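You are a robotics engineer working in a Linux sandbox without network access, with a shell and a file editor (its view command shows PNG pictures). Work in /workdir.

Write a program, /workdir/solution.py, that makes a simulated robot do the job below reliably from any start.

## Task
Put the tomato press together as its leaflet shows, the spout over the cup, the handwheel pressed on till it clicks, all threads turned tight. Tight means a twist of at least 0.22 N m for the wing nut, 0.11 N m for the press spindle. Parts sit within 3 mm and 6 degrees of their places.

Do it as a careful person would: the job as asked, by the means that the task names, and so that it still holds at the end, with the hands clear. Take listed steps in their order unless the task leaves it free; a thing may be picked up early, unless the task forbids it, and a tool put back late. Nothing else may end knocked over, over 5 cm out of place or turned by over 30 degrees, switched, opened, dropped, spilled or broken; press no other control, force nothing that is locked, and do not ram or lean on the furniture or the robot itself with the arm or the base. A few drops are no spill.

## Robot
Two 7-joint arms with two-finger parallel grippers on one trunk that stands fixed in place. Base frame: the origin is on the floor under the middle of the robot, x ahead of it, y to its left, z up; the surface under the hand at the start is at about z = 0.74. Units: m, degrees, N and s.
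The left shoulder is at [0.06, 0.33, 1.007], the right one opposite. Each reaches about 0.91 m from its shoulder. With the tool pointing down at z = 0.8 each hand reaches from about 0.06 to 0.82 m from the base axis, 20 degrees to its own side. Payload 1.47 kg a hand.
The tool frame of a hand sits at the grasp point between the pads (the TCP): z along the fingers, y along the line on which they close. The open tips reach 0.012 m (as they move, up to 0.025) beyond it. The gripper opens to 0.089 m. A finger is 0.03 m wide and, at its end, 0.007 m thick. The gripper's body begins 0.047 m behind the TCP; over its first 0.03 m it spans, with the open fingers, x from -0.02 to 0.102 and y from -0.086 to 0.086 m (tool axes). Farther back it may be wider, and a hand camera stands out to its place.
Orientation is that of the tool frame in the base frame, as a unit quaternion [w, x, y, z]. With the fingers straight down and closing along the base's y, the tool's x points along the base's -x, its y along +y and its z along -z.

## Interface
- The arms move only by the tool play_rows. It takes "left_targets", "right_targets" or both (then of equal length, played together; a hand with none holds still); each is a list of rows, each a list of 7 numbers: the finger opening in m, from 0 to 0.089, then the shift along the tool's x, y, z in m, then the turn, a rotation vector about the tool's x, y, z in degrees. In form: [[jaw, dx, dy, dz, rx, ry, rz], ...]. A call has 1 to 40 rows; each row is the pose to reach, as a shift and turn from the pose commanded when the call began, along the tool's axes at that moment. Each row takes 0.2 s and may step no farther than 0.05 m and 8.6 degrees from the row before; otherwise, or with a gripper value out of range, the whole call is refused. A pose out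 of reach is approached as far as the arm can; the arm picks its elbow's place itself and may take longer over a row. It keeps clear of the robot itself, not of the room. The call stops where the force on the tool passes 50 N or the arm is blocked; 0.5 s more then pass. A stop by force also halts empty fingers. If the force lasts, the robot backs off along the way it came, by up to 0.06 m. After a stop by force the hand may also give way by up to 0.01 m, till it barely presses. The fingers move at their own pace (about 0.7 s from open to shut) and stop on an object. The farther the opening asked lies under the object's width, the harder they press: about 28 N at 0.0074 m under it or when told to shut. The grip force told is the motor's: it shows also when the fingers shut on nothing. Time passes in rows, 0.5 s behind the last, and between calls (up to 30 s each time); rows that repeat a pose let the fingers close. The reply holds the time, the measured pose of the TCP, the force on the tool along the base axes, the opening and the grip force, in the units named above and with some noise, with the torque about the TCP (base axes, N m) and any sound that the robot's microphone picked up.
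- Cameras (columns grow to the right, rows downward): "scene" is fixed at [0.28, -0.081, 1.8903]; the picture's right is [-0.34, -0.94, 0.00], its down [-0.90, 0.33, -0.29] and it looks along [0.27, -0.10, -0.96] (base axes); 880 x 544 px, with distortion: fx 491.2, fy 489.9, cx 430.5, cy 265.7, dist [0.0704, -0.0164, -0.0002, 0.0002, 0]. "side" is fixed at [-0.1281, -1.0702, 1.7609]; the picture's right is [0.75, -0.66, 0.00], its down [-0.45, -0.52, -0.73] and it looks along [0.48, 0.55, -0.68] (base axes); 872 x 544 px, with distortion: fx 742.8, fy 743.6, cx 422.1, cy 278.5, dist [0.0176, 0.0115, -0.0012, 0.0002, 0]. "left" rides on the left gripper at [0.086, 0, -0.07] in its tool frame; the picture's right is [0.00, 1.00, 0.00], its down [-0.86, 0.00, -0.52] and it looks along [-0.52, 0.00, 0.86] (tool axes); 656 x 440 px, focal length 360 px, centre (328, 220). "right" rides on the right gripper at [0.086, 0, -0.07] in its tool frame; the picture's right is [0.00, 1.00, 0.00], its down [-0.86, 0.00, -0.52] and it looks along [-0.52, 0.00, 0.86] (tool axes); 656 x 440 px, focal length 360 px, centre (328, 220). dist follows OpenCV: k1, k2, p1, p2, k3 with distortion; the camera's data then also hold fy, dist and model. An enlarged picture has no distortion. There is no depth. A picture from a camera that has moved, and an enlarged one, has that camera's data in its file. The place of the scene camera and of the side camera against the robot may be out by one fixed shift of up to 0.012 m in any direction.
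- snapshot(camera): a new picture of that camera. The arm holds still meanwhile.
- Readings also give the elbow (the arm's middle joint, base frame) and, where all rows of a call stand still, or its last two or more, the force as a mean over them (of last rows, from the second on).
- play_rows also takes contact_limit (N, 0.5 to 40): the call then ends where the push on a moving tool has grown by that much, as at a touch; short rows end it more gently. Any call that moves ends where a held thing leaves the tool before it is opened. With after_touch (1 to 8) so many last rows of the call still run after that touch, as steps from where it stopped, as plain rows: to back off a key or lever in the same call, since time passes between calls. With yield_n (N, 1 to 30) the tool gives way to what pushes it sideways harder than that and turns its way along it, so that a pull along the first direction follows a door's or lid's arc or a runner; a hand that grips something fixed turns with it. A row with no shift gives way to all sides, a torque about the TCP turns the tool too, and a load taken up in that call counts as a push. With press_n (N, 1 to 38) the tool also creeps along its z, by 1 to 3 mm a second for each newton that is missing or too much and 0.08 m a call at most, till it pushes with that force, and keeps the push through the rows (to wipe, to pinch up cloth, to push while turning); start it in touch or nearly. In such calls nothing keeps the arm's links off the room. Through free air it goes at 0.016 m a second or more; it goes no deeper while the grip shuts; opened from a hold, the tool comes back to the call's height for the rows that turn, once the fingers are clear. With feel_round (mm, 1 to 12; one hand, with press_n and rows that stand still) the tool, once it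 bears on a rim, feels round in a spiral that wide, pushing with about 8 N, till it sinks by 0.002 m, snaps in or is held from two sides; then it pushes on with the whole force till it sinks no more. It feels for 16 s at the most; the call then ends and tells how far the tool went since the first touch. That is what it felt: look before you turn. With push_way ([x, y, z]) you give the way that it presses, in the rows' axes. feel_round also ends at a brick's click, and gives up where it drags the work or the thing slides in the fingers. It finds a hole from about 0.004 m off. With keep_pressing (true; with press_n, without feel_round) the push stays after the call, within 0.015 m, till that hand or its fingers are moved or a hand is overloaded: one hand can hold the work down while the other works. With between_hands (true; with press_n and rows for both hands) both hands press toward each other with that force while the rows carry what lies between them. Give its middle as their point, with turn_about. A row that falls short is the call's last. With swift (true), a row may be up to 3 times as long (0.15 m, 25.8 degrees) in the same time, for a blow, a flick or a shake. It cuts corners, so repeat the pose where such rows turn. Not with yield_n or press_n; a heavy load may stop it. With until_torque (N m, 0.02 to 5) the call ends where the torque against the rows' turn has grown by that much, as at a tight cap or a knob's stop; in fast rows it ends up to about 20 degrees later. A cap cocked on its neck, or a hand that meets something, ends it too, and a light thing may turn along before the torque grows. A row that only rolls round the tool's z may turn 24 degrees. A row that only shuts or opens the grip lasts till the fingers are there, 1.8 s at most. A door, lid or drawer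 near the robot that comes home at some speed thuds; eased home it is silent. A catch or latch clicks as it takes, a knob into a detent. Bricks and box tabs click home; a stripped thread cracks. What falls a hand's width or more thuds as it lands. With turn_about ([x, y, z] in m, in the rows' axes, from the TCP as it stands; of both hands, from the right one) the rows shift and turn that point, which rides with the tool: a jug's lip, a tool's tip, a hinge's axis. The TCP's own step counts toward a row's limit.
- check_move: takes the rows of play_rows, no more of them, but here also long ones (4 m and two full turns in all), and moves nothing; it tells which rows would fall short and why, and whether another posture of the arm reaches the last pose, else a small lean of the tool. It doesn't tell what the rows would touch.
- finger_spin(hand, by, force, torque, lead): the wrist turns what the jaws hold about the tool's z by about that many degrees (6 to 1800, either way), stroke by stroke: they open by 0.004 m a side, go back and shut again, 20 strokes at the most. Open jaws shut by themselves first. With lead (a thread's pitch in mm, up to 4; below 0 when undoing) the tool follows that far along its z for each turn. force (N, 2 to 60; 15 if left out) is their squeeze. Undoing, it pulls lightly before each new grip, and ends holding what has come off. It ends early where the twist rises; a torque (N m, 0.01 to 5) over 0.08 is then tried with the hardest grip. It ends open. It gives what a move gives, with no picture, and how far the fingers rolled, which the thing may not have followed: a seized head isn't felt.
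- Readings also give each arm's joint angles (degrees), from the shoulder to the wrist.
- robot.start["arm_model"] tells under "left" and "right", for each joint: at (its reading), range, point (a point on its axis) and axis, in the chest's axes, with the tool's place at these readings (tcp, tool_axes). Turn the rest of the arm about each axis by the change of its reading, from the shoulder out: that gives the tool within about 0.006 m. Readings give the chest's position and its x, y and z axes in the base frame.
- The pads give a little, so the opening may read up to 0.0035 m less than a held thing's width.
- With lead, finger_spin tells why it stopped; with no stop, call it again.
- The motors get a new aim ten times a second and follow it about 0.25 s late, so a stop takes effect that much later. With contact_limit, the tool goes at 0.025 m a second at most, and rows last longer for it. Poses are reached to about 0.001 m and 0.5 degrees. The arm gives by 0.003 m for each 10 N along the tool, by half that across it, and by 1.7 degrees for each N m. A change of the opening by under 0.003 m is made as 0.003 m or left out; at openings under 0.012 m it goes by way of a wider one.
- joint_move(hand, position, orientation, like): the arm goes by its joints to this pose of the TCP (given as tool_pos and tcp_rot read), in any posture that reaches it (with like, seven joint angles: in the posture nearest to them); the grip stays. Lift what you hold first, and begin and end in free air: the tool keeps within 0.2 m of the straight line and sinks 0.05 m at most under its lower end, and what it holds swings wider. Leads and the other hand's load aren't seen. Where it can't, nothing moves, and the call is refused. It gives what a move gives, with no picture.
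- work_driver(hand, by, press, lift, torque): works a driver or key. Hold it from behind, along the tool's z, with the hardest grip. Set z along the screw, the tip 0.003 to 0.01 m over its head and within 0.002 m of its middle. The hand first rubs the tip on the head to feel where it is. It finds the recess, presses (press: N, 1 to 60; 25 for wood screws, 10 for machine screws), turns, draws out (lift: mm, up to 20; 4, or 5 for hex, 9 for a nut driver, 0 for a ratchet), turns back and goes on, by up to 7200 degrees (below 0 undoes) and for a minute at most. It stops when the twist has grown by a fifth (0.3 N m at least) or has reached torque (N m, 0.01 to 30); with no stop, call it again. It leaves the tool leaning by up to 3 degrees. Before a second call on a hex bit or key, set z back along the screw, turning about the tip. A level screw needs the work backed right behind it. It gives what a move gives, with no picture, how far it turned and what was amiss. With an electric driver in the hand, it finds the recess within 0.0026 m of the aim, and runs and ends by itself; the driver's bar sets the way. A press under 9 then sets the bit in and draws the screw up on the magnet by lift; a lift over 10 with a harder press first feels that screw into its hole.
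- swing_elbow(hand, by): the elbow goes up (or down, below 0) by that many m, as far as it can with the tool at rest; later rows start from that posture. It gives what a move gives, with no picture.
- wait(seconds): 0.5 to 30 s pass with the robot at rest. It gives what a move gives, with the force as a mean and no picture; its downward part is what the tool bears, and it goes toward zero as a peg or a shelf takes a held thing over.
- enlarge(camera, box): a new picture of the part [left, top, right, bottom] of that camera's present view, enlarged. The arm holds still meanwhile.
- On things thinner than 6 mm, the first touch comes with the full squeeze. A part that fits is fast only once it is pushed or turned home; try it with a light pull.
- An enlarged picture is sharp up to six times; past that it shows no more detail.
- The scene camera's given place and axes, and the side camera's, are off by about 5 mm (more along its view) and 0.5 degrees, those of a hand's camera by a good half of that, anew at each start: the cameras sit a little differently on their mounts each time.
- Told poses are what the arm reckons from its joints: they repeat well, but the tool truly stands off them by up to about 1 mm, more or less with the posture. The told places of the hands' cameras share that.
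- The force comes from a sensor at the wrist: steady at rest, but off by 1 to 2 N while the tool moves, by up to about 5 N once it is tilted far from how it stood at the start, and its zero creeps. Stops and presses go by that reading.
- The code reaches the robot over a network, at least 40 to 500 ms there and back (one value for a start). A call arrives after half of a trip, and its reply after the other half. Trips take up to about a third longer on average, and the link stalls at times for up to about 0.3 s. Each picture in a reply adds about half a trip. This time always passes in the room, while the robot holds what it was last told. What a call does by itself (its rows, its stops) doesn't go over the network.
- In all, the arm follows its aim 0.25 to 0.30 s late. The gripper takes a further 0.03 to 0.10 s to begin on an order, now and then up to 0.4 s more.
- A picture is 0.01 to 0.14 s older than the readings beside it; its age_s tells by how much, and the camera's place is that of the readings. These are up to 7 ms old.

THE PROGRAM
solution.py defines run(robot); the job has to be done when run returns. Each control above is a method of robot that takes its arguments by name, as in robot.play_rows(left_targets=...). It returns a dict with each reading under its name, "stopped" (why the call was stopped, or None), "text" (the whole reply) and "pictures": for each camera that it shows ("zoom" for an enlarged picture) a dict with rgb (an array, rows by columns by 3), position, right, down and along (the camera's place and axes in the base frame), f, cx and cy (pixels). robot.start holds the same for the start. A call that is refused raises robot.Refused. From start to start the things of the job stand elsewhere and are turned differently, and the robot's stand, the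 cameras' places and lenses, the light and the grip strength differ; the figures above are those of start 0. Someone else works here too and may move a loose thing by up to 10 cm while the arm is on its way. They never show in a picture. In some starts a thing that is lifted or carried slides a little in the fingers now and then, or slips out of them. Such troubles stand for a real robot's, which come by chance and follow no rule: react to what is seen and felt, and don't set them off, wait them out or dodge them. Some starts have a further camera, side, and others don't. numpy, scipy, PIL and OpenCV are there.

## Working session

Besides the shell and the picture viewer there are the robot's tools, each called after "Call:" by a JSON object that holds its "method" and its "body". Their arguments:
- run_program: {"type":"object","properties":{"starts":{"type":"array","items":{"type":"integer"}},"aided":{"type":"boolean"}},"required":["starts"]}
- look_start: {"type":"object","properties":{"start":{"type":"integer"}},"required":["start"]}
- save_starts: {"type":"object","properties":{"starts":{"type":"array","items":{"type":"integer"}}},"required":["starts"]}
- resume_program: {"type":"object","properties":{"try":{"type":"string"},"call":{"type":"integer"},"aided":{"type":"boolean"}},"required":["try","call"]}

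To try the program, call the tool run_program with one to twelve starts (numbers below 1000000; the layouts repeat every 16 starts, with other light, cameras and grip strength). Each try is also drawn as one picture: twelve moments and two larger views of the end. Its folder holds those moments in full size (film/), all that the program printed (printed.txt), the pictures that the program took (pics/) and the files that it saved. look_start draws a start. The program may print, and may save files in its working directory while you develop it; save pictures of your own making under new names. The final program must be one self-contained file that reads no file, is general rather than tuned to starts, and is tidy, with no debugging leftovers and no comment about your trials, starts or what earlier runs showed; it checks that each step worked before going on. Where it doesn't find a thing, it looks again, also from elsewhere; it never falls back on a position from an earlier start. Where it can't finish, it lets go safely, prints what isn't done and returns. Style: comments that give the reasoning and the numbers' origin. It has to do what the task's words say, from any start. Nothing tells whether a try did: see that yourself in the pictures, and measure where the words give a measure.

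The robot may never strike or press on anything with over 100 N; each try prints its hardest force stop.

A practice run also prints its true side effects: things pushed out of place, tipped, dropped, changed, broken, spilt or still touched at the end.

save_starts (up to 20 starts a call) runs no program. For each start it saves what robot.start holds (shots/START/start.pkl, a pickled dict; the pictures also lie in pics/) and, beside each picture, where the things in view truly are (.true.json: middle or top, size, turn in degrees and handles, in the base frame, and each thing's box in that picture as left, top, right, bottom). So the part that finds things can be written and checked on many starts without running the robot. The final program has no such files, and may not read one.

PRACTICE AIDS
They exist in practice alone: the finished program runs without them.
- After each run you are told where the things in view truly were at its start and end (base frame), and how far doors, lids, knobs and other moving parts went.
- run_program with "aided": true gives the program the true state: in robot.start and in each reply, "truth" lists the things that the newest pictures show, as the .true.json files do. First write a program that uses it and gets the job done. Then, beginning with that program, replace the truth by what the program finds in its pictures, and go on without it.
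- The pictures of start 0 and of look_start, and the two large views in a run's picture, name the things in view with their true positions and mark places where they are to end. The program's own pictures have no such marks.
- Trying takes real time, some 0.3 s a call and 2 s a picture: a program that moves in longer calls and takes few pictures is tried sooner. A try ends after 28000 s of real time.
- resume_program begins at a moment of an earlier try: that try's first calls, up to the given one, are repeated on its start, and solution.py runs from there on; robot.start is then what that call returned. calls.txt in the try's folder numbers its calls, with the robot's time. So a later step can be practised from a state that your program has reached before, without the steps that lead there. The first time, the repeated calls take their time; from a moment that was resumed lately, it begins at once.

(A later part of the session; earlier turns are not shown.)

```bash
cd /workdir; cat src/g_find.py
```

```text
# ---------------------------------------------------------------------------------------------
# What is where on the bench.
# ---------------------------------------------------------------------------------------------
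TOPS = (0.0, 11.0, 21.5)   # what a part may come to lie on: the table, the base plate and the rack
SURE_SHARE = 0.85          # no wrong lie of a part has this share of its edges in the right places


def paint_of(views, kind, frame):
    """'red', 'yellow', 'grey' or 'wood', from the hue of the part's faces against that of the table.

    Measured so, red paint lies over 0.8 in the red channel, the yellow pad under -1.2 in the blue
    one, and steel, white and black have about 0.85 more blue than red; the limits lie halfway."""
    inward = 0.3 * (lean_of(frame) > 45)   # seen from the side, a rim is the part's very outline
    points = apply(frame, kind.face[:, :3] * (1 - inward) + kind.middle * inward)
    hues = np.vstack([sample(view.colour, view.project(points[shown])) - view.hand.table_colour
                      for view in views if (shown := view.shows(points)).any()] or [np.zeros(3)])
    _, red, blue = np.median(hues, 0)
    return 'red' if red > 0.55 and blue > -0.8 else 'yellow' if blue < -0.7 else 'grey' if blue - red > 0.3 else 'wood'


def fit_resting(views, kind, frame, reaches, rise=0.01):
    """Measure a part that keeps its lean, and its height to about `rise`: (pose, share)."""
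    middle = apply(frame, kind.middle)
    about_middle = shifted(frame, -middle)
    turns = kind.repeat or lean_of(frame) > 0
    return fit(views, kind.edges_at(frame), lambda x: upright(*(middle + x[:3]), x[3] if turns else 0) @ about_middle,
               (5, 5, rise, 8), reaches)


def best_fit(fits):
    return max(fits, key=lambda found: found[1])


def fit_freely(views, kind, frame):
    """Measure a part that may lie any way, in pictures from several sides: (pose, share)."""
    middle = apply(frame, kind.middle)
    about_middle = shifted(frame, -middle)
    frame, share = fit(views, kind.all_edges, lambda x: pose(middle + x[:3], x[3:]) @ about_middle, (5, 5, 5, 10, 10, 10),
                       (4, 3, 2, 1.2, 0.7, 0.5, 0.4))
    middle, lean = apply(frame, kind.middle), lean_of(frame)
    if not kind.repeat:   # a round part's y is made level, so that grips can close along it
        frame = upright(*middle, heading(frame[:3, 2])) @ pose(turn=(0, lean, 0)) @ pose(-kind.middle)
    # Within the pictures' error of 2.5 mm it is taken to rest flat, which is known more exactly.
    for rest in (kind.lying(each, top) for each in (kind.rests[0], 180) for top in (kind.shelf, 0)):
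        if abs(apply(frame - rest, kind.outline[:, :3])[:, 2]).max() < 2.5:
            yaw = heading(frame[:3, 1]) - 90
            return fit_resting(views, kind, upright(*middle[:2], 0, yaw) @ rest, (1, 0.6, 0.4))[0], share
    return frame, share


def pad_edges(opening):
    """The end and the far side of both pads, in the tool frame."""
    y, z = opening / 2, tip_length(opening) - 1.25
    return both_sides(line((11, y, z), (-11, y, z), step=0.7), line((-14.45, y, z - 4), (-14.45, y, z - 26), step=0.7))


def fit_camera(hand, views, of_pads):
    """Work out how the camera really sits on the gripper, and return the base's pose in this arm's readings.

    From afar a shift of the camera looks much like a turn, which leaves it up to 1 mm off. The pads
    are near and tell the shift; the turn about them is then found from the base once more."""
    pivot = pose(apply(inv(CAMERA_MOUNT), (0, 0, 0)))
    base, tool = np.eye(4), hand.to_world @ of_pads.told @ inv(CAMERA_MOUNT)

    def base_for(x):
        hand.mount_error = mount @ pivot @ pose(x[4:7], x[7:]) @ inv(pivot)
        return upright(*x[:4]) @ base

    def tool_for(x):
        hand.mount_error = mount @ pose(x)
        return tool

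    mount = hand.mount_error
    base, share = fit(views, BASE.edges, base_for, (5, 5, 2, 1, 4, 4, 4, 0.3, 0.3, 0.3), (9, 7, 7, 5, 4, 3, 2, 1.2, 0.7, 0.5))
    log('calibrated', hand.side, share, base[:3, 3], yaw_of(base), hand.mount_error[:3, 3], turn_vector(hand.mount_error))  #DBG
    mount = hand.mount_error
    _, pad_share = fit([of_pads], pad_edges(of_pads.opening), tool_for, (2, 2, 2), (2, 1.2, 0.7, 0.4, 0.2))
    mount = hand.mount_error
    base, share = fit(views, BASE.edges, base_for, (2, 2, 2, 1, 0.03, 0.03, 0.03, 0.3, 0.3, 0.3))
    log('   with pads', pad_share, share, base[:3, 3], yaw_of(base), hand.mount_error[:3, 3], turn_vector(hand.mount_error))  #DBG
    if share < 0.3 or pad_share < 0.4:
        hand.mount_error = np.eye(4)
        raise Trouble(f'the {hand.side} camera does not make out the base and the fingers')
    return base


class Bench:
    """The things seen so far, and the ways to find them with the hands' cameras."""

    def __init__(self, robot):
        self.hands = [Hand(robot, side) for side in ('left', 'right')]
        self.parts = []

    def others(self, part):
        return [other for other in self.parts if other is not part]

    def obstacles(self, but=None):
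        return Obstacles(self.others(but), ROOM)

    def park(self, hand):
        if norm((hand.pose - hand.home)[:3, 3]) > 20:
            hand.travel(hand.home, self.obstacles())

    def make_room_for(self, hand):
        for other in self.hands:
            if other is not hand:
                self.park(other)

    def nearer_hand(self, part):
        hand = min(self.hands, key=lambda each: norm(part.middle - each.shoulder))
        self.make_room_for(hand)
        return hand

    def find_base(self):
        """Find the base in a wide picture; its frame becomes the world frame."""
        for hand in self.hands:   # the wrists may start at the end of their range, and have to unwind
            hand.go(raised(hand.pose, max(0, SWING_HEIGHT - hand.pose[2, 3])))
        for hand in self.hands:
            hand.swing_to(hand.home)
        unknown = Obstacles([], [block((280, 2000), (-2000, 2000), (0, 290))])
        for (x, y), hand in itertools.product(((600, 100), (480, 250)), self.hands):
            hand.travel(hand.within_reach(aimed_at((x, y * hand.sign, 500), 0, tool_turn(0, 35))), unknown)
            view = hand.picture()
            hand.table_colour = np.median(view.colour[::4, ::4], (0, 1))
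            sweep = Sweep([view], (x, 0), np.array([350, 500]), 3)
            for score, frame in sweep.peaks(BASE.edges[::2], turned_rests(BASE, np.eye(4))[::2], 3, 60):
                frame, share = fit_resting([view], BASE, frame, (6, 4, 3, 2))
                log('base?', score, share, frame[:3, 3], yaw_of(frame), paint_of([view], BASE, frame))  #DBG
                if score > BASE.score and paint_of([view], BASE, frame) == BASE.paint:
                    for each in self.hands:
                        each.to_world = inv(frame)
                    self.parts = [Part(BASE, np.eye(4), mounted=True)]
                    return
            hand.travel(hand.home, unknown)
        raise Trouble('the base of the press is nowhere to be seen')

    def calibrate(self, hand):
        """Measure the base from six sides; the fits of rod and hole leave about 1 mm for all errors."""
        self.make_room_for(hand)
        target, views = np.array([-20, 0, 100.0]), []
        bearing = hand.bearing(target)
        for yaw, tilt, side in ((0, 0, 0), (-80, 25, 0), (-40, 40, 30), (0, 50, 0), (40, 40, -30), (80, 25, 0)):
            turn = upright(yaw=side) @ pose(turn=(0, -tilt, 0)) @ tool_turn(yaw - side)
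            for more_tilt in range(0, 61, 5):
                tool = aimed_at(target, 340, upright(yaw=bearing) @ pose(turn=(0, -more_tilt, 0)) @ turn)
                if hand.reach_left(tool) > 10:
                    break
            hand.travel(hand.within_reach(raised(tool, max(0, 260 - tool[2, 3]))), self.obstacles())
            hand.set_jaws(OPEN)
            views.append(hand.close_up(BASE.edges[:, :3], 12))
            if not yaw and tilt:   # here the black pads stand out against the table
                of_pads = hand.close_up(apply(hand.pose, pad_edges(hand.opening)[:, :3]), 12)
        hand.to_world = inv(fit_camera(hand, views, of_pads)) @ hand.to_world

    def overview(self, hand, shift):
        """Pictures straight down from 450 mm over this hand's half of the work area."""
        self.make_room_for(hand)
        views = []
        for x, y in ((-190, 120), (110, 120), (110, 380), (-190, 380)):
            tool = aimed_at((x + shift[0], y * hand.sign + shift[1], 450), 0, tool_turn(0, 31))
            hand.travel(hand.within_reach(tool), self.obstacles())
            hand.set_jaws(OPEN)
            views += hand.quarters()
        hand.table_colour = np.median([view.colour[::8, ::8].copy() for view in views], (0, 1, 2))
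        return views

    def sightings(self, sweep, views, part, lies, least_score):
        """Poses that a sweep suggests for a part lying in one of these ways, the likeliest first.
        It must have its own colour, and stand on something that is not taken up by another thing."""
        kind, found = part.kind, []
        taken = self.obstacles(part)
        for lie in lies:
            found += sweep.peaks(kind.edges_at(lie)[::2], turned_rests(kind, lie), 6, max(12, kind.radius / 3))
        for score, frame in sorted(found, key=lambda entry: -entry[0]):
            if score > least_score and taken.clearance(np.append(kind.foot(frame) + 2 * UP, 0)[None]) > 0 \
                    and (len(lies) == 1 or taken.clearance(placed_balls(frame, kind.outline)) < 4) \
                    and paint_of(views, kind, frame) == kind.paint:
                log(f'    {kind.name} score {score:.2f} at {apply(frame, kind.middle).round()} lean {lean_of(frame):.0f}')  #DBG
                yield frame

    def survey(self, views, doubted):
        """Find what is not known yet and lies the way it is laid out."""
        fine, coarse = (Sweep(views, *WORK_AREA, cell) for cell in (1.25, 2.5))
        for kind in (LEAFLET, RACK, *LOOSE_KINDS):
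            while self.lacks(kind) and kind is not doubted:
                part = Part(kind, kind.usual, mounted=kind in (LEAFLET, RACK))
                frame = next(self.sightings(coarse if kind.radius > 80 else fine, views, part, [kind.usual], kind.score), None)
                if frame is None:
                    break
                part.pose = fit_resting(views, kind, frame, (2.5, 1.5, 1))[0]
                self.parts.append(part)
        log('survey', [(p.kind.name, p.middle[:2].round().tolist(), round(yaw_of(p.pose))) for p in self.parts])  #DBG

    def lacks(self, kind):
        return sum(part.kind is kind for part in self.parts) < kind.count

    def take_stock(self, views=None, doubted=None):
        """Find all loose things afresh. If some are not seen, look again from other places.
        Those of the doubted kind may have fallen, and count as found only after a close look."""
        for shift in ((0, 0), (-70, -60), (70, 60)):
            views = views or [view for hand in self.hands for view in self.overview(hand, shift)]
            if shift == (0, 0):
                self.parts = [part for part in self.parts if part.mounted]
            self.survey(views, doubted)
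            for kind in LOOSE_KINDS:
                while self.lacks(kind) and self.search(part := Part(kind, kind.usual), views, *WORK_AREA):
                    self.parts.append(part)
            if not any(self.lacks(kind) for kind in (LEAFLET, RACK, *LOOSE_KINDS)):
                return
            views = None

    def get_bearings(self):
        if not self.parts:
            self.find_base()
        views = []
        for hand in self.hands:
            self.calibrate(hand)
            views += self.overview(hand, (0, 0))
        self.take_stock(views)

    def view_from(self, hand, point, distance, side):
        """Bring the camera about `distance` from a point, `side` degrees round from the far side of it.

        The point then lies in the part of the picture that the fingers leave free, and is seen 23 degrees
        off the vertical. The fingers lean outward only as far as the reach needs."""
        obstacles, balls = self.obstacles(), gripper_balls(OPEN, tip_length(OPEN))
        for farther in range(0, 300, 15):
            for lean in range(0, 36, 5):
                goal = aimed_at(point, distance + farther, tool_turn(hand.bearing(point), lean) @ upright(yaw=-side), 8)
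                if hand.reach_left(goal) > 10:
                    break
            goal = hand.within_reach(goal)
            joints = hand.posture(goal)
            if joints is not None and obstacles.clearance(np.vstack([placed_balls(goal, balls), hand.arm_balls(joints)])) > 25:
                break
        hand.travel(goal, obstacles)
        hand.set_jaws(OPEN)   # not sooner: beside the press, opening knuckles would push it

    def close_ups(self, hand, points, margin, distance, sides):
        views = []
        for side in sides:
            self.view_from(hand, (points.min(0) + points.max(0)) / 2, distance, side)
            views.append(hand.close_up(points, margin))
        return views

    def follow_base(self):
        """The base is not fastened, and a push slides it. Measure it again and move the world frame with it."""
        views = self.close_ups(self.nearer_hand(self.parts[0]), FOOT.edges[:, :3], 40, 360, (-100, 0, 100))
        peaks = Sweep(views, (0, 0), 130, 2).peaks(FOOT.edges, [upright(yaw=yaw) for yaw in range(-30, 31, 2)], 3, 10)
        frame, share = best_fit(fit_resting(views, FOOT, start, (4, 3, 2, 1.2, 0.7, 0.5))
                                for start in (np.eye(4), *(frame for _, frame in peaks)))
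        log(f'  base share {share:.2f} at {frame[:3, 3].round(1)} yaw {yaw_of(frame):.2f}')  #DBG
        shot(views[1], FOOT, frame, 'look')  #DBG
        if share < 0.18:   # the finished press hides over half of the outline
            raise Trouble('the base of the press is not seen where it was')
        if norm(apply(frame - np.eye(4), [(0, ROD_Y, 0), (0, -ROD_Y, 0)])).max() > 1:   # more than the pictures' error
            for hand in self.hands:
                hand.to_world = inv(frame) @ hand.to_world
            for part in self.parts:
                if not part.mounted or part.kind in (LEAFLET, RACK):
                    part.pose = inv(frame) @ part.pose

    def inspect(self, part, again=True):
        """Measure a loose part from three sides, however it lies. Tells whether it is about where it was."""
        kind, hand, aim = part.kind, self.nearer_hand(part), part.middle
        views = self.close_ups(hand, aim[None], kind.radius + 20, max(175, 2.2 * (kind.radius + 20)), (-100, 0, 100))
        note('inspect', kind=kind.name, pose=part.pose, others=[(p.kind.name, p.pose) for p in self.others(part)])  #DBG
        frame, share = fit_freely(views, kind, part.pose)
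        if share < SURE_SHARE:
            sweep = Sweep(views, aim, kind.radius + 25, 2.0 if kind.radius > 50 else 1.0)
            starts = self.sightings(sweep, views, part, kind.lies({*TOPS, kind.shelf, round(kind.foot(part.pose)[2])}), 0.15)
            fits = [fit_freely(views, kind, start) for start in itertools.islice(starts, 10)]
            frame, share = best_fit([(frame, share), *fits])
        log(f'  seen {kind.name} share {share:.2f} moved by {(apply(frame, kind.middle) - aim).round(1)} lean {lean_of(frame):.1f} foot {kind.foot(frame).round(1)}')  #DBG
        shot(views[1], kind, frame, 'look')  #DBG
        if share < 0.8 * kind.score:
            return False
        part.pose = frame
        # Far from where it was expected, the pictures may have cut it off.
        return self.inspect(part, False) if again and norm(part.middle - aim) > 20 else True

    def search(self, part, views, middle, half):
        """Look closely at the likeliest places for a part that these wide pictures show in this area."""
        kind, last, tried = part.kind, part.pose, []
        sweep = Sweep(views, middle, half, 2.5 if kind.radius > 50 else 1.25)
        for part.pose in self.sightings(sweep, views, part, kind.lies({*TOPS, kind.shelf}), 0.2):
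            if len(tried) < 4 and all(norm((part.middle - place)[:2]) > 20 for place in tried):
                tried.append(part.middle)
                if self.inspect(part):
                    return True
        part.pose = last
        return False

    def locate(self, part):
        """Measure a part where it was, or else search as far round as someone may have moved it, 100 mm."""
        if self.inspect(part):
            return True
        hand, half = self.nearer_hand(part), part.kind.radius + 135
        views = []
        for side in (-70, 70):
            self.view_from(hand, part.middle, 2.2 * half, side)
            views += hand.quarters()
        return self.search(part, views, part.middle, half)

    def sits(self, hand, part, goal, least_share=0.3):
        """See from two sides, or else from four, whether the part sits within 3 mm of `goal`, and note it if so."""
        kind, views = part.kind, []
        starts = [goal @ upright(z=z, yaw=yaw) for z in (0, 4, 8) for yaw in (range(0, 180, 15) if kind is NUT else (0,))]
        for sides in ((-70, 70), (120, 0)):
            views += self.close_ups(hand, apply(goal, kind.edges[:, :3]), 10, max(175, 2.5 * kind.radius), sides)
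            frame, share = best_fit(fit_resting(views, kind, start, (3, 2, 1.2, 0.7, 0.4), 3) for start in starts)
            miss = (frame - goal)[:3, 3]
            log(f' mounted {kind.name} share {share:.2f} off {miss.round(1)} yaw {wrap(yaw_of(frame) - yaw_of(goal)):.1f}')  #DBG
            shot(views[-1], kind, frame, 'done')  #DBG
            if share > least_share and norm(miss) < 3:
                part.pose, part.mounted = raised(frame, -miss[2]), True   # the seat's height is known more exactly
                return True
        return False
```

```bash
cd /workdir; cat src/d_parts.py src/b_arm.py
```

```text
# ---------------------------------------------------------------------------------------------
# The parts, as measured in calibrated pictures of the hand cameras. Each has its origin in the
# middle of its underside, as it stands in the finished press.
# ---------------------------------------------------------------------------------------------
ROD_Y, ROD_TOP, PEDESTAL_TOP, RING_X, WHEEL_TOP = 94.0, 213.7, 80.0, -106.0, 28.2


def rim(radius, z, x=0.0, y=0.0, up=1, out=1, keep=None):
    """Edge samples of a circle between a face that looks `up` and a wall that looks `out`, or is hidden.

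    A sample is a point, its tangent, the normals of its two faces and the radius of a round side."""
    angles = np.linspace(0, 2 * np.pi, int(np.clip(3 * radius, 24, 90)), endpoint=False)
    radial = np.stack([np.cos(angles), np.sin(angles), 0 * angles], 1)
    face = 0 * radial + up * UP
    edges = np.hstack([radial * radius + (x, y, z), np.cross(UP, radial), face, radial if out else face, 0 * radial[:, :1]])
    return edges if keep is None else edges[keep(edges[:, 0], edges[:, 1])]


def line(start, end, step=2.5, faces=(0,) * 6):
    """Edge samples of a straight edge; without the normals of its faces it shows from all sides."""
    start, end = np.array(start, float), np.array(end, float)
    return np.array([[*point, *unit(end - start), *faces, 0]
                     for point in np.linspace(start, end, max(3, int(norm(end - start) / step)))])


def barrel(low, high, radii, step=2.5):
    """Edge samples of both outlines of a cylinder about the z axis, or with two radii of a slender cone."""
    edges = line(low * UP, high * UP, step)
    edges[:, 12] = np.linspace(*np.broadcast_to(radii, 2), len(edges))
    return np.vstack([edges, edges * ([1] * 12 + [-1])])


def wings(*corners):
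    """Edge samples of a wing nut's two wings, 3.6 mm thick, from the corners (x, z) of one of them."""
    sides = [line((a[0], 1.8, a[1]), (b[0], 1.8, b[1]), 1.5, (0, 1, 0, b[1] - a[1], 0, a[0] - b[0]))
             for a, b in zip(corners, corners[1:])]
    return both_sides(*sides, *(moved(side, upright(yaw=180)) for side in sides))


def both_sides(*edges):
    """The edges and their mirror images across y = 0."""
    edges = np.vstack(edges)
    return np.vstack([edges, edges * ([1, -1, 1] * 4 + [1])])


def moved(edges, frame):
    vectors = [edges[:, k:k + 3] @ frame[:3, :3].T for k in (3, 6, 9)]
    return np.hstack([apply(frame, edges[:, :3]), *vectors, edges[:, 12:]])


def disc(radius, low, high, x=0.0, y=0.0, bore=-1e3):
    """A solid is its pose, its half sizes, the radius that widens its footprint and that of its bore."""
    return upright(x, y, (low + high) / 2), (0, 0, (high - low) / 2), radius, bore


def block(xs, ys, zs, frame=np.eye(4)):
    corners = np.array([xs, ys, zs], float)
    return frame @ pose(corners.mean(1)), abs(corners[:, 1] - corners[:, 0]) / 2, 0.0, -1e3


@dataclass
class Grip:
    tool: np.ndarray     # the tool's pose in the part's frame
    width: float         # what the jaws read when they hold
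    gap: float           # their opening on the way in
    cost: float
    final: bool          # good enough to mount the part with, not just to move it over the table
    skims: bool          # the finger tips have to touch the top that it lies on

    def balls(self):
        return placed_balls(self.tool, gripper_balls(self.gap, tip_length(self.width)))


def pinches(places, width, gap, depths, tilts=range(0, 51, 10), final_tilt=50, cost=0.0, across=(0, 6, 11)):
    """Grips that close along y at each of `places`.

    Tilting about the closing axis leaves the pads flat on the part and adds reach. The place is met
    by a point `depth` behind the tips; for low parts it lies `across` toward the corner that dips."""
    return [Grip(place @ tool_turn(0, tilt) @ pose((np.sign(tilt) * aside, 0, depth - tip_length(width))), width, gap,
                 cost + abs(tilt) / 50 + abs(aside) / 20 + rank / 2, abs(tilt) <= final_tilt, not depth)
            for place, tilt, (rank, depth), aside in itertools.product(places, tilts, enumerate(depths), across)
            if tilt or not aside]


def waist(z, width, turn=(0, 0, 0)):
    """A line along y through the part, at this height and turned like this, that the jaws can close along."""
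    return pose(z * UP, turn), width


def outline_of(solids):
    """Points on the solids, as balls, close enough together for the margins kept while carrying."""
    points = []
    for frame, (x, y, z), radius, _ in solids:
        if radius:
            ring = [radius * direction(a) for a in np.linspace(0, 360, int(radius / 2) + 6, endpoint=False)]
        else:
            ring = [(a, b, 0) for a in np.linspace(-x, x, int(x / 7) + 2) for b in np.linspace(-y, y, int(y / 7) + 2)]
        points += [apply(frame, ring + height * UP) for height in np.linspace(-z, z, int(z / 12) + 2)]
    return np.pad(np.vstack(points), ((0, 0), (0, 1)))


@dataclass(eq=False)
class Kind:
    name: str
    edges: np.ndarray
    face: np.ndarray                 # samples on faces that look up, to check the colour
    paint: str
    solids: list
    grips: list = field(default_factory=list)
    waists: tuple = ()               # for more grips, when it has fallen over or lies in a tight spot
    repeat: int = 0                  # it looks the same after this turn about its axis; 0 for a round part
    score: float = 0.5               # least correlation to count as found; look-alikes stay below
    count: int = 1
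    shelf: float = 0.0               # the height at which it is laid out
    rests: tuple = (0,)              # leans at which it may be set down, to stay or to tip back; the usual one first
    falls: tuple = ()                # other leans that it may fall into, propped on an edge
    sides: tuple = ()                # more edges, which tell little while the part stands upright

    def __post_init__(self):
        self.all_edges, self.outline = np.vstack([self.edges, *self.sides]), outline_of(self.solids)
        self.middle = (self.all_edges[:, 2].min() + self.all_edges[:, 2].max()) / 2 * UP
        self.radius = norm(self.all_edges[:, :3] - self.middle).max()
        self.usual = self.lying(self.rests[0], self.shelf)

    def edges_at(self, frame):
        return self.all_edges if lean_of(frame) > 20 else self.edges

    def foot(self, frame):
        """The middle of its lowest points."""
        points = apply(frame, self.outline[:, :3])
        return points[points[:, 2] < points[:, 2].min() + 0.3].mean(0)

    def lying(self, lean, height=0.0, spin=90):
        """Its pose when it leans by this much on a top of that height, with its middle over the origin."""
        if not lean:
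            return upright(z=height)
        frame = pose(turn=(0, lean, 0)) @ upright(yaw=spin if self.repeat else 0) @ pose(-self.middle)
        return raised(frame, height - self.foot(frame)[2])

    def lies(self, heights):
        """All the ways it may lie on tops of these heights. A nut on its side may have a wing on the table."""
        return [self.lying(lean, height, spin) for lean in (*self.rests, *self.falls) for height in heights
                for spin in ((90, 68, 112) if self.repeat and lean == 90 else (90,))]


BASE = Kind('base', np.vstack([
    rim(47.95, PEDESTAL_TOP), rim(30.45, 16, RING_X), rim(26.3, 16, RING_X),
    both_sides(rim(4.25, ROD_TOP, y=ROD_Y), rim(9.85, PEDESTAL_TOP, y=ROD_Y), *(
        line((*a, 9), (*b, 9), step=6) for a, b in (((55.5, 0), (55.5, 98)), ((36, 118), (-38, 118)),
                                                    ((-54, 111), (-135, 40)), ((-140.5, 26), (-140.5, 0)))))]),
    rim(30, PEDESTAL_TOP), 'red',
    [block((-50, 56), (-118, 118), (0, 10)), block((-95, 0), (-100, 100), (0, 10)), disc(45, 0, 16, -98),
     disc(48, 0, PEDESTAL_TOP), *(disc(r, 0, top, y=y) for r, top in ((10, 80), (5.2, ROD_TOP)) for y in (ROD_Y, -ROD_Y))],
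    repeat=360, score=0.25)
# What still shows of it with parts on it: the outline of its plate and the ends of the rods.
FOOT = Kind('base', BASE.edges[(BASE.edges[:, 2] < 10) | (BASE.edges[:, 2] > 200)], BASE.face, 'red', BASE.solids, repeat=360)
# The leaflet is an A3 sheet on a stand that leans back by 30 degrees; its origin is on its lower edge.
LEAFLET = Kind('leaflet', both_sides(line((0, 0, 4.5), (0, 208, 4.5), step=8), line((2, 210, 8), (60, 210, 108), step=4)),
               line((10, -180, 22), (10, 180, 22), step=10), 'grey',
               [block((0, 140), (-214, 214), (-100, 325), pose(4.5 * UP, (0, 30, 0))), block((0, 230), (-214, 214), (0, 5))],
               repeat=360, score=0.6)
RACK = Kind('rack', np.vstack([
    both_sides(line((-97, 49.7, 21.5), (97, 49.7, 21.5), step=6), line((99.3, 0, 21.5), (99.3, 48, 21.5), step=6),
               line((-99.3, 0, 21.5), (-99.3, 48, 21.5), step=6), rim(12.5, 33.3, -54.5, 27)),
    rim(8.4, 21.5, 70, -25), rim(5.5, 21.5, 12, -25), rim(9, 125.5, 15.5, 28), rim(9, 125.5, 72.5, 28)]),
    rim(9, 33.3, -54.5, 27), 'grey',
    [block((-100, 100), (-50, 50), (0, 21.5)), *(block((-74, -35), (y - 4, y + 4), (0, 30.8)) for y in (27, -27)),
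     *(disc(4.5, 27, 48, x, 28) for x in (15.5, 72.5))],
    repeat=360, score=0.35)

# A part that has fallen over is taken with the hand tilted one way and stood up with it tilted the other way.
RIGHTING = (-40, -50, -60)
ENDWISE = (90, 0, 0)
CUP = Kind('cup', np.vstack([rim(28, 60), rim(26.25, 60, out=0)]), rim(27.1, 60), 'grey',
           [disc(28, 40, 60, bore=26), disc(27, 20, 40, bore=25), disc(25.5, 0, 20)],
           pinches([upright(z=48)], 56, 72, (14, 8))
           + pinches([upright(z=38)], 54, 70, (16,), RIGHTING, 60, across=(0,)),
           (waist(30, 53), waist(30, 60, ENDWISE)), rests=(0, 87, 180), falls=(10, 75, 100),
           sides=(rim(24.9, 0, up=-1), barrel(3, 57, (25.05, 27.85), 2)))
SIEVE = Kind('sieve', np.vstack([rim(29, 21), rim(22, 21)]), rim(25.5, 21), 'grey', [disc(29, 16, 21), disc(24, 0, 16)],
             pinches([upright(z=18.5)], 58, 72, (9, 6)), falls=(12, 25))
PAN = Kind('pan', np.vstack([*(rim(r, 22, keep=lambda x, y: x > -70) for r in (74.75, 71.75)), both_sides(
    rim(6, 3, y=ROD_Y), line((-100, 13.5, 22), (-76, 13.5, 22)), line((-100, 10.5, 22), (-76, 10.5, 22)),
    line((14, 82, 3), (14, 107, 3)), line((-14, 82, 3), (-14, 107, 3)), line((-13, 108, 3), (13, 108, 3)))]),
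    rim(40, 3), 'grey',
    [disc(74.75, 0, 22, bore=71.75), disc(72, 0, 3), block((-100, -73), (-13.5, 13.5), (0, 22)),
     block((-14, 14), (-108, 108), (0, 3)), *(disc(4.7, 0, 8, *(60 * direction(a))[:2]) for a in range(45, 360, 90))],
    pinches([upright(-91, 0, 12, yaw) for yaw in (0, 180)], 27, 38, (9.5, 7), (0, 10), across=(0,))
    + pinches([upright(yaw=a) @ upright(0, y, 13) for a in range(0, 360, 15) for y in (72.5, -72.5)], 4.5, 13, (8,),
              (0, 10), -1, 1.0, (0,)),
    repeat=360, score=0.42)
TRAY = Kind('tray', np.vstack([rim(56, 18), rim(53.75, 18)]), rim(47, 4), 'grey',
            [disc(56, 0, 18, bore=53.5), disc(56, 0, 4)],
            pinches([upright(0, y, 13.5) for y in (53.7, -53.7)], 4.6, 13, (7, 5), (0, 10, 20), across=(0, 6)), falls=(6, 12))
BASKET = Kind('basket', np.vstack([rim(51.5, 72), rim(49, 72)]), rim(50.25, 72), 'grey', [disc(51.5, 0, 72, bore=49)],
              pinches([upright(0, y, 59) for y in (49.1, -49.1)], 4.8, 14, (16,), (0, 10, 20, 30), across=(0,)),
              falls=(6, 12))
PLATE = Kind('plate', np.vstack([rim(11, 83), rim(6.5, 83, out=0), rim(47, 4.5)[::2]]), rim(35, 6), 'red',
             [disc(47, 0, 6), disc(11, 0, 83)], pinches([upright(z=76)], 22, 36, (14, 7)), (waist(58, 22),),
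             rests=(0, 17, 32, 115), falls=(9, 105), sides=(rim(47, 0.5, up=-1, out=0)[::2], barrel(35, 80, 11, 4)))
PAD = Kind('pad', np.vstack([rim(12, 17.5, out=0), rim(13, 7, up=-1), barrel(8, 16, 13, 1.5)]), rim(5, 15), 'yellow',
           [disc(13, 7, 17.5), disc(4, 0, 7)], pinches([upright(z=12)], 26, 38, (7, 5), range(-60, 61, 10), 60)
           + pinches([upright(z=12)], 26, 38, (7, 5), (-60, -50, 50, 60), 60, across=(-5, -10)),
           (waist(11, 26), waist(8.75, 17.5, ENDWISE)), score=0.4, rests=(0, 38, 90, 180), falls=(20, 65, 110, 160),
           sides=(rim(13, 16.5), rim(4, 0, up=-1, out=0)))
TUBE = Kind('tube', np.vstack([rim(9, 104), rim(6.5, 104, out=0)]), rim(7.7, 104), 'grey', [disc(9, 0, 104)],
            pinches([upright(z=94)], 18, 30, (14,), across=(0,))
            + pinches([upright(z=z) for z in (80, 55)], 18, 28, (8, 5), RIGHTING, 60, across=(-9.5,)),
            (waist(52, 18), waist(85, 18)), score=0.62, count=2, shelf=21.5, rests=(0, 90), falls=(13, 26, 68, 75, 82),
            sides=(rim(9, 0, up=-1), rim(6.5, 0, up=-1, out=0), barrel(3, 101, 9, 4)))
BEAM = Kind('crossbeam', both_sides(
    line((16, 0, 16), (16, 110, 16), step=4), line((-16, 0, 16), (-16, 110, 16), step=4),
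    line((-14, 112, 16), (14, 112, 16)), rim(5.45, 16, y=ROD_Y), rim(8.25, 16, keep=lambda x, y: y > 0)),
    line((0, 20, 16), (0, 80, 16)), 'red', [block((-16, 16), (-112, 112), (0, 16))],
    pinches([upright(z=9, yaw=90)], 32, 44, (7, 5), range(0, 41, 10)),
    repeat=180, score=0.48)
# Grips near the beam's ends cannot lift its 0.39 kg but will do to slide it. They may also lean across it for reach.
BEAM_DRAGS = [grip for y, roll in itertools.product((95, -95, 75, -75), range(-15, 16, 5))
              for grip in pinches([upright(0, y, 9 + abs(roll) / 2.6, 90) @ pose(turn=(roll, 0, 0))], 32, 42, (6, 4.5),
                                  range(0, 51, 10), cost=(roll / 8) ** 2 + (95 - abs(y)) / 40)]
# Off its bar in the rack, a washer can only be pinched with the very tips.
WASHER = Kind('washer', np.vstack([rim(12.5, 2.5), rim(5.5, 2.5)]), rim(9, 2.5), 'grey', [disc(12.5, 0, 2.5)],
              pinches([upright(z=1.25)], 25, 36, (6.5, 4.5), (0, 10, 20, 30))
              + pinches([upright(x, 0, 1.5) for x in (0, 7, -7)], 25, 31, (0,), (0,), cost=2.0)
              + pinches([upright(z=2.1)], 25, 31, (0,), (12, 24), cost=3.0, across=(12,)),
              count=2, shelf=30.8, falls=(25,))
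NUT = Kind('wing nut', np.vstack([*(rim(r, 11.7, keep=lambda x, y: abs(y) > 2.4) for r in (10, 6.25)), both_sides(
    *(line((12 * s, 1.8, 21), (19 * s, 1.8, 21), 1.2, (0, 0, 1) * 2) for s in (1, -1)))]), rim(8.1, 11.7), 'grey',
    [disc(10, 0, 11.7), block((-15, 15), (-2, 2), (6, 10)), block((-21, 21), (-2, 2), (10, 22))],
    pinches([upright(z=8)], 20, 32, (6, 4), (0, 10, 20, 30)),
    (*(waist(8, 20, (0, 0, yaw)) for yaw in (0, 20, -20, 32, -32)), waist(14, 41.5, (0, 0, 90)), waist(11, 21.5, ENDWISE)),
    repeat=180, score=0.45, count=2, rests=(0, 20, 35, 90), falls=(128,),
    sides=(rim(9.9, 0, up=-1), barrel(0.5, 11, 9.9, 1.5), wings((10, 3.7), (20.8, 10.2), (20.8, 18)),
           wings((15.5, 21.5), (7.5, 17.7), (7.5, 12))))
SPINDLE = Kind('spindle', np.vstack([
    rim(15, 56), rim(15, 44, up=-1), rim(4.5, 69), rim(6.5, 0, up=-1), barrel(45, 55, 15, 1.5), barrel(58, 67, 5.5, 1.5),
    barrel(2, 42, 7.5)]), line((0, 0, 5), (0, 0, 60)), 'grey', [disc(7.2, 0, 44), disc(15, 44, 56), disc(5.5, 56, 69)],
    pinches([upright(z=50)], 30, 44, (9, 6), range(-50, 51, 10)),
    (waist(50, 30), waist(22, 15), waist(34.5, 69, ENDWISE)), score=0.31, rests=(80,), falls=(50, 65, 100, 120))
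WHEEL = Kind('handwheel', np.vstack([*(rim(39.5, 5.5) + np.eye(13)[12] * side for side in (5.5, -5.5)),
                                     rim(13.5, 25), rim(10.5, WHEEL_TOP, out=0)]), rim(39.5, 11), 'grey',
             [disc(45, 0, 11, bore=34), disc(40, 0, 8), disc(13.5, 0, WHEEL_TOP)], pinches([upright(z=19)], 27, 39, (8, 6)),
             falls=(9, 17))
# The more telling shapes come first, so that what they cover is not taken for one of the later ones.
LOOSE_KINDS = (PAN, TRAY, BASKET, WHEEL, PLATE, BEAM, CUP, SIEVE, TUBE, WASHER, PAD, SPINDLE, NUT)


@dataclass(eq=False)
class Part:
    kind: Kind
    pose: np.ndarray
    mounted: bool = False

    @property
    def middle(self):
        return apply(self.pose, self.kind.middle)


# ---------------------------------------------------------------------------------------------
# The arm. Link lengths and joint ranges are those of robot.start["arm_model"]; the left arm's
# readings count the odd joints the other way round.
# ---------------------------------------------------------------------------------------------
SHOULDERS = {'left': np.array([60.0, 330, 267]), 'right': np.array([60.0, -330, 267])}
JOINT_SIGNS = {'left': np.array([-1, 1, -1, 1, -1, 1, -1]), 'right': np.ones(7)}
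JOINT_LOW = np.array([-173, -114, -173, -1, -173, -93, -173])
JOINT_HIGH = np.array([173, 116, 173, 179, 173, 176, 173])
UPPER_ARM, FOREARM = np.array([52.5, 0, 293]), np.array([-77.5, 0, 342.5])
WRIST_TO_TCP = np.array([-76, 0, 246.8])
TOOL_FLIP = np.diag([-1.0, -1, 1])


def about(axis, radians):
    radians = np.asarray(radians)
    return Rotation.from_rotvec(radians[..., None] * np.eye(3)['xyz'.index(axis)]).as_matrix()


def forward(side, joints):
    """The poses of the forearm, at the elbow, and of the wrist for these joint readings."""
    q = np.radians(joints * JOINT_SIGNS[side])
    upper = about('z', q[0]) @ about('y', q[1]) @ about('z', q[2])
    lower = pose(SHOULDERS[side] + upper @ UPPER_ARM, upper @ about('y', q[3]))
    fork = lower @ pose(FOREARM, about('z', q[4]))
    return lower, fork, fork @ pose(turn=about('y', q[5]))


def reach_left(side, tool):
    """By how much the arm could stretch farther at this pose. The wrist can circle the tool's axis."""
    span = tool[:3, 3] - WRIST_TO_TCP[2] * tool[:3, 2] - SHOULDERS[side]
    axial = span @ tool[:3, 2]
    radial = norm(span - axial * tool[:3, 2]) + WRIST_TO_TCP[0]
    return norm(UPPER_ARM) + norm(FOREARM) - np.hypot(axial, radial)


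def posture(side, tool):
    """Joint readings for the pose with the elbow as nearly on top as may be, or None.

    For each value of the last joint the wrist's place is known, and the rest follows in closed form."""
    q7 = np.radians(np.arange(-172, 173, 2.0))
    last = tool[:3, :3] @ TOOL_FLIP @ about('z', -q7)
    span = tool[:3, 3] - last @ WRIST_TO_TCP - SHOULDERS[side]
    bend = (norm(span) ** 2 - norm(UPPER_ARM) ** 2 - norm(FOREARM) ** 2) / (2 * norm(UPPER_ARM) * norm(FOREARM))
    q4 = np.arccos(np.clip(bend, -1, 1)) + np.arctan2(*UPPER_ARM[::2]) - np.arctan2(*FOREARM[::2])
    in_lower, in_last = about('y', -q4) @ UPPER_ARM + FOREARM, np.einsum('nji,nj->ni', last, span)
    sine = -in_last[:, 1] / in_lower[:, 0]
    q5 = np.arcsin(np.clip(sine, -1, 1))
    q6 = np.arctan2(in_lower[:, 0] * np.cos(q5), in_lower[:, 2]) - np.arctan2(in_last[:, 0], in_last[:, 2])
    upper = last @ about('y', -q6) @ about('z', -q5) @ about('y', -q4)
    options = []
    for sign in (1, -1):
        q1 = np.arctan2(sign * upper[:, 1, 2], sign * upper[:, 0, 2])
        q2 = sign * np.arccos(np.clip(upper[:, 2, 2], -1, 1))
        q3 = np.arctan2(sign * upper[:, 2, 1], -sign * upper[:, 2, 0])
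        joints = wrap(np.degrees(np.stack([q1, q2, q3, q4, q5, q6, q7], 1))) * JOINT_SIGNS[side]
        options.extend(joints[(bend < 1) & (abs(sine) < 1) & ((joints > JOINT_LOW) & (joints < JOINT_HIGH)).all(1)])
    if not options:
        return None
    options = np.array(options)
    twist = ((options[:, [0, 2, 4]] / (120, 60, 60)) ** 2).sum(1) + (np.maximum(abs(options[:, 6]) - 140, 0) / 30) ** 2
    return options[twist.argmin()] if twist.min() < 4 else None


def tip_length(opening):
    """How far the finger tips stand beyond the TCP: 12 mm when open, swinging out on 55 mm links."""
    return np.sqrt(55 ** 2 - (opening / 2 - 9) ** 2) - 30.04


@functools.cache
def gripper_balls(opening, reach):
    """The gripper as balls (x, y, z, radius) in the tool frame, with its finger tips at z = `reach`."""
    pad, balls = opening / 2, []
    for side in (1, -1):
        # The finger is a plate of 30 x 40 x 7 mm with a rib on its back; thin links lead to the knuckle.
        for behind, x in itertools.product((1, 8, 16, 24, 32, 39), (-14, -7, 0, 7, 14)):
            back = 11 if abs(x) < 8 and behind > 1 else 6
            balls += [(x, side * (pad + y), reach - behind, 1) for y in (1, back)]
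        balls += [(0, side * (pad + y), reach - behind, 8) for y, behind in ((8, 44), (10, 56), (18, 50))]
        balls += [(x, side * (pad + y), reach - behind, 9.5) for y, behind in ((26, 57), (34, 66), (35, 78), (20, 86))
                  for x in (-5, 5)]
    for z, x, y in itertools.product((-57, -75, -95, -115, -135), (-1, 1), range(-40, 41, 16)):
        balls.append((x * (13 - (z + 57) * 0.18), y, z, 10))
    balls += [(-41, 0, z, 18) for z in (-107, -91)]                        # the box opposite the camera
    balls += [(87, 0, -78, 21), (70, 0, -95, 9), (58, 0, -103, 9), (46, 0, -111, 9)]  # the camera and its stalk
    balls += [(0, 0, z, 44) for z in range(-160, -270, -25)]               # flange and wrist housing
    return np.array(balls, float)


def arm_balls(side, joints):
    """Forearm and wrist as balls. The forearm's last link bows out to the arm's own side to carry the wrist."""
    lower, fork, wrist = forward(side, joints)
    bow = np.array([(0, 0, -160, 44), (0, 22, -120, 44), (0, 45, -80, 42), (0, 58, -40, 42), (0, 58, 0, 42), (0, 25, 0, 42)])
    return np.vstack([placed_balls(lower, np.array([(0, 0, 0, 70), *((FOREARM[0], 0, z, 50) for z in range(0, 161, 40))])),
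                      placed_balls(fork, bow * (1, 1 if side == 'left' else -1, 1, 1)),
                      placed_balls(wrist, np.array([(x, 0, 0, 46) for x in (0, -38, WRIST_TO_TCP[0])]))])
```

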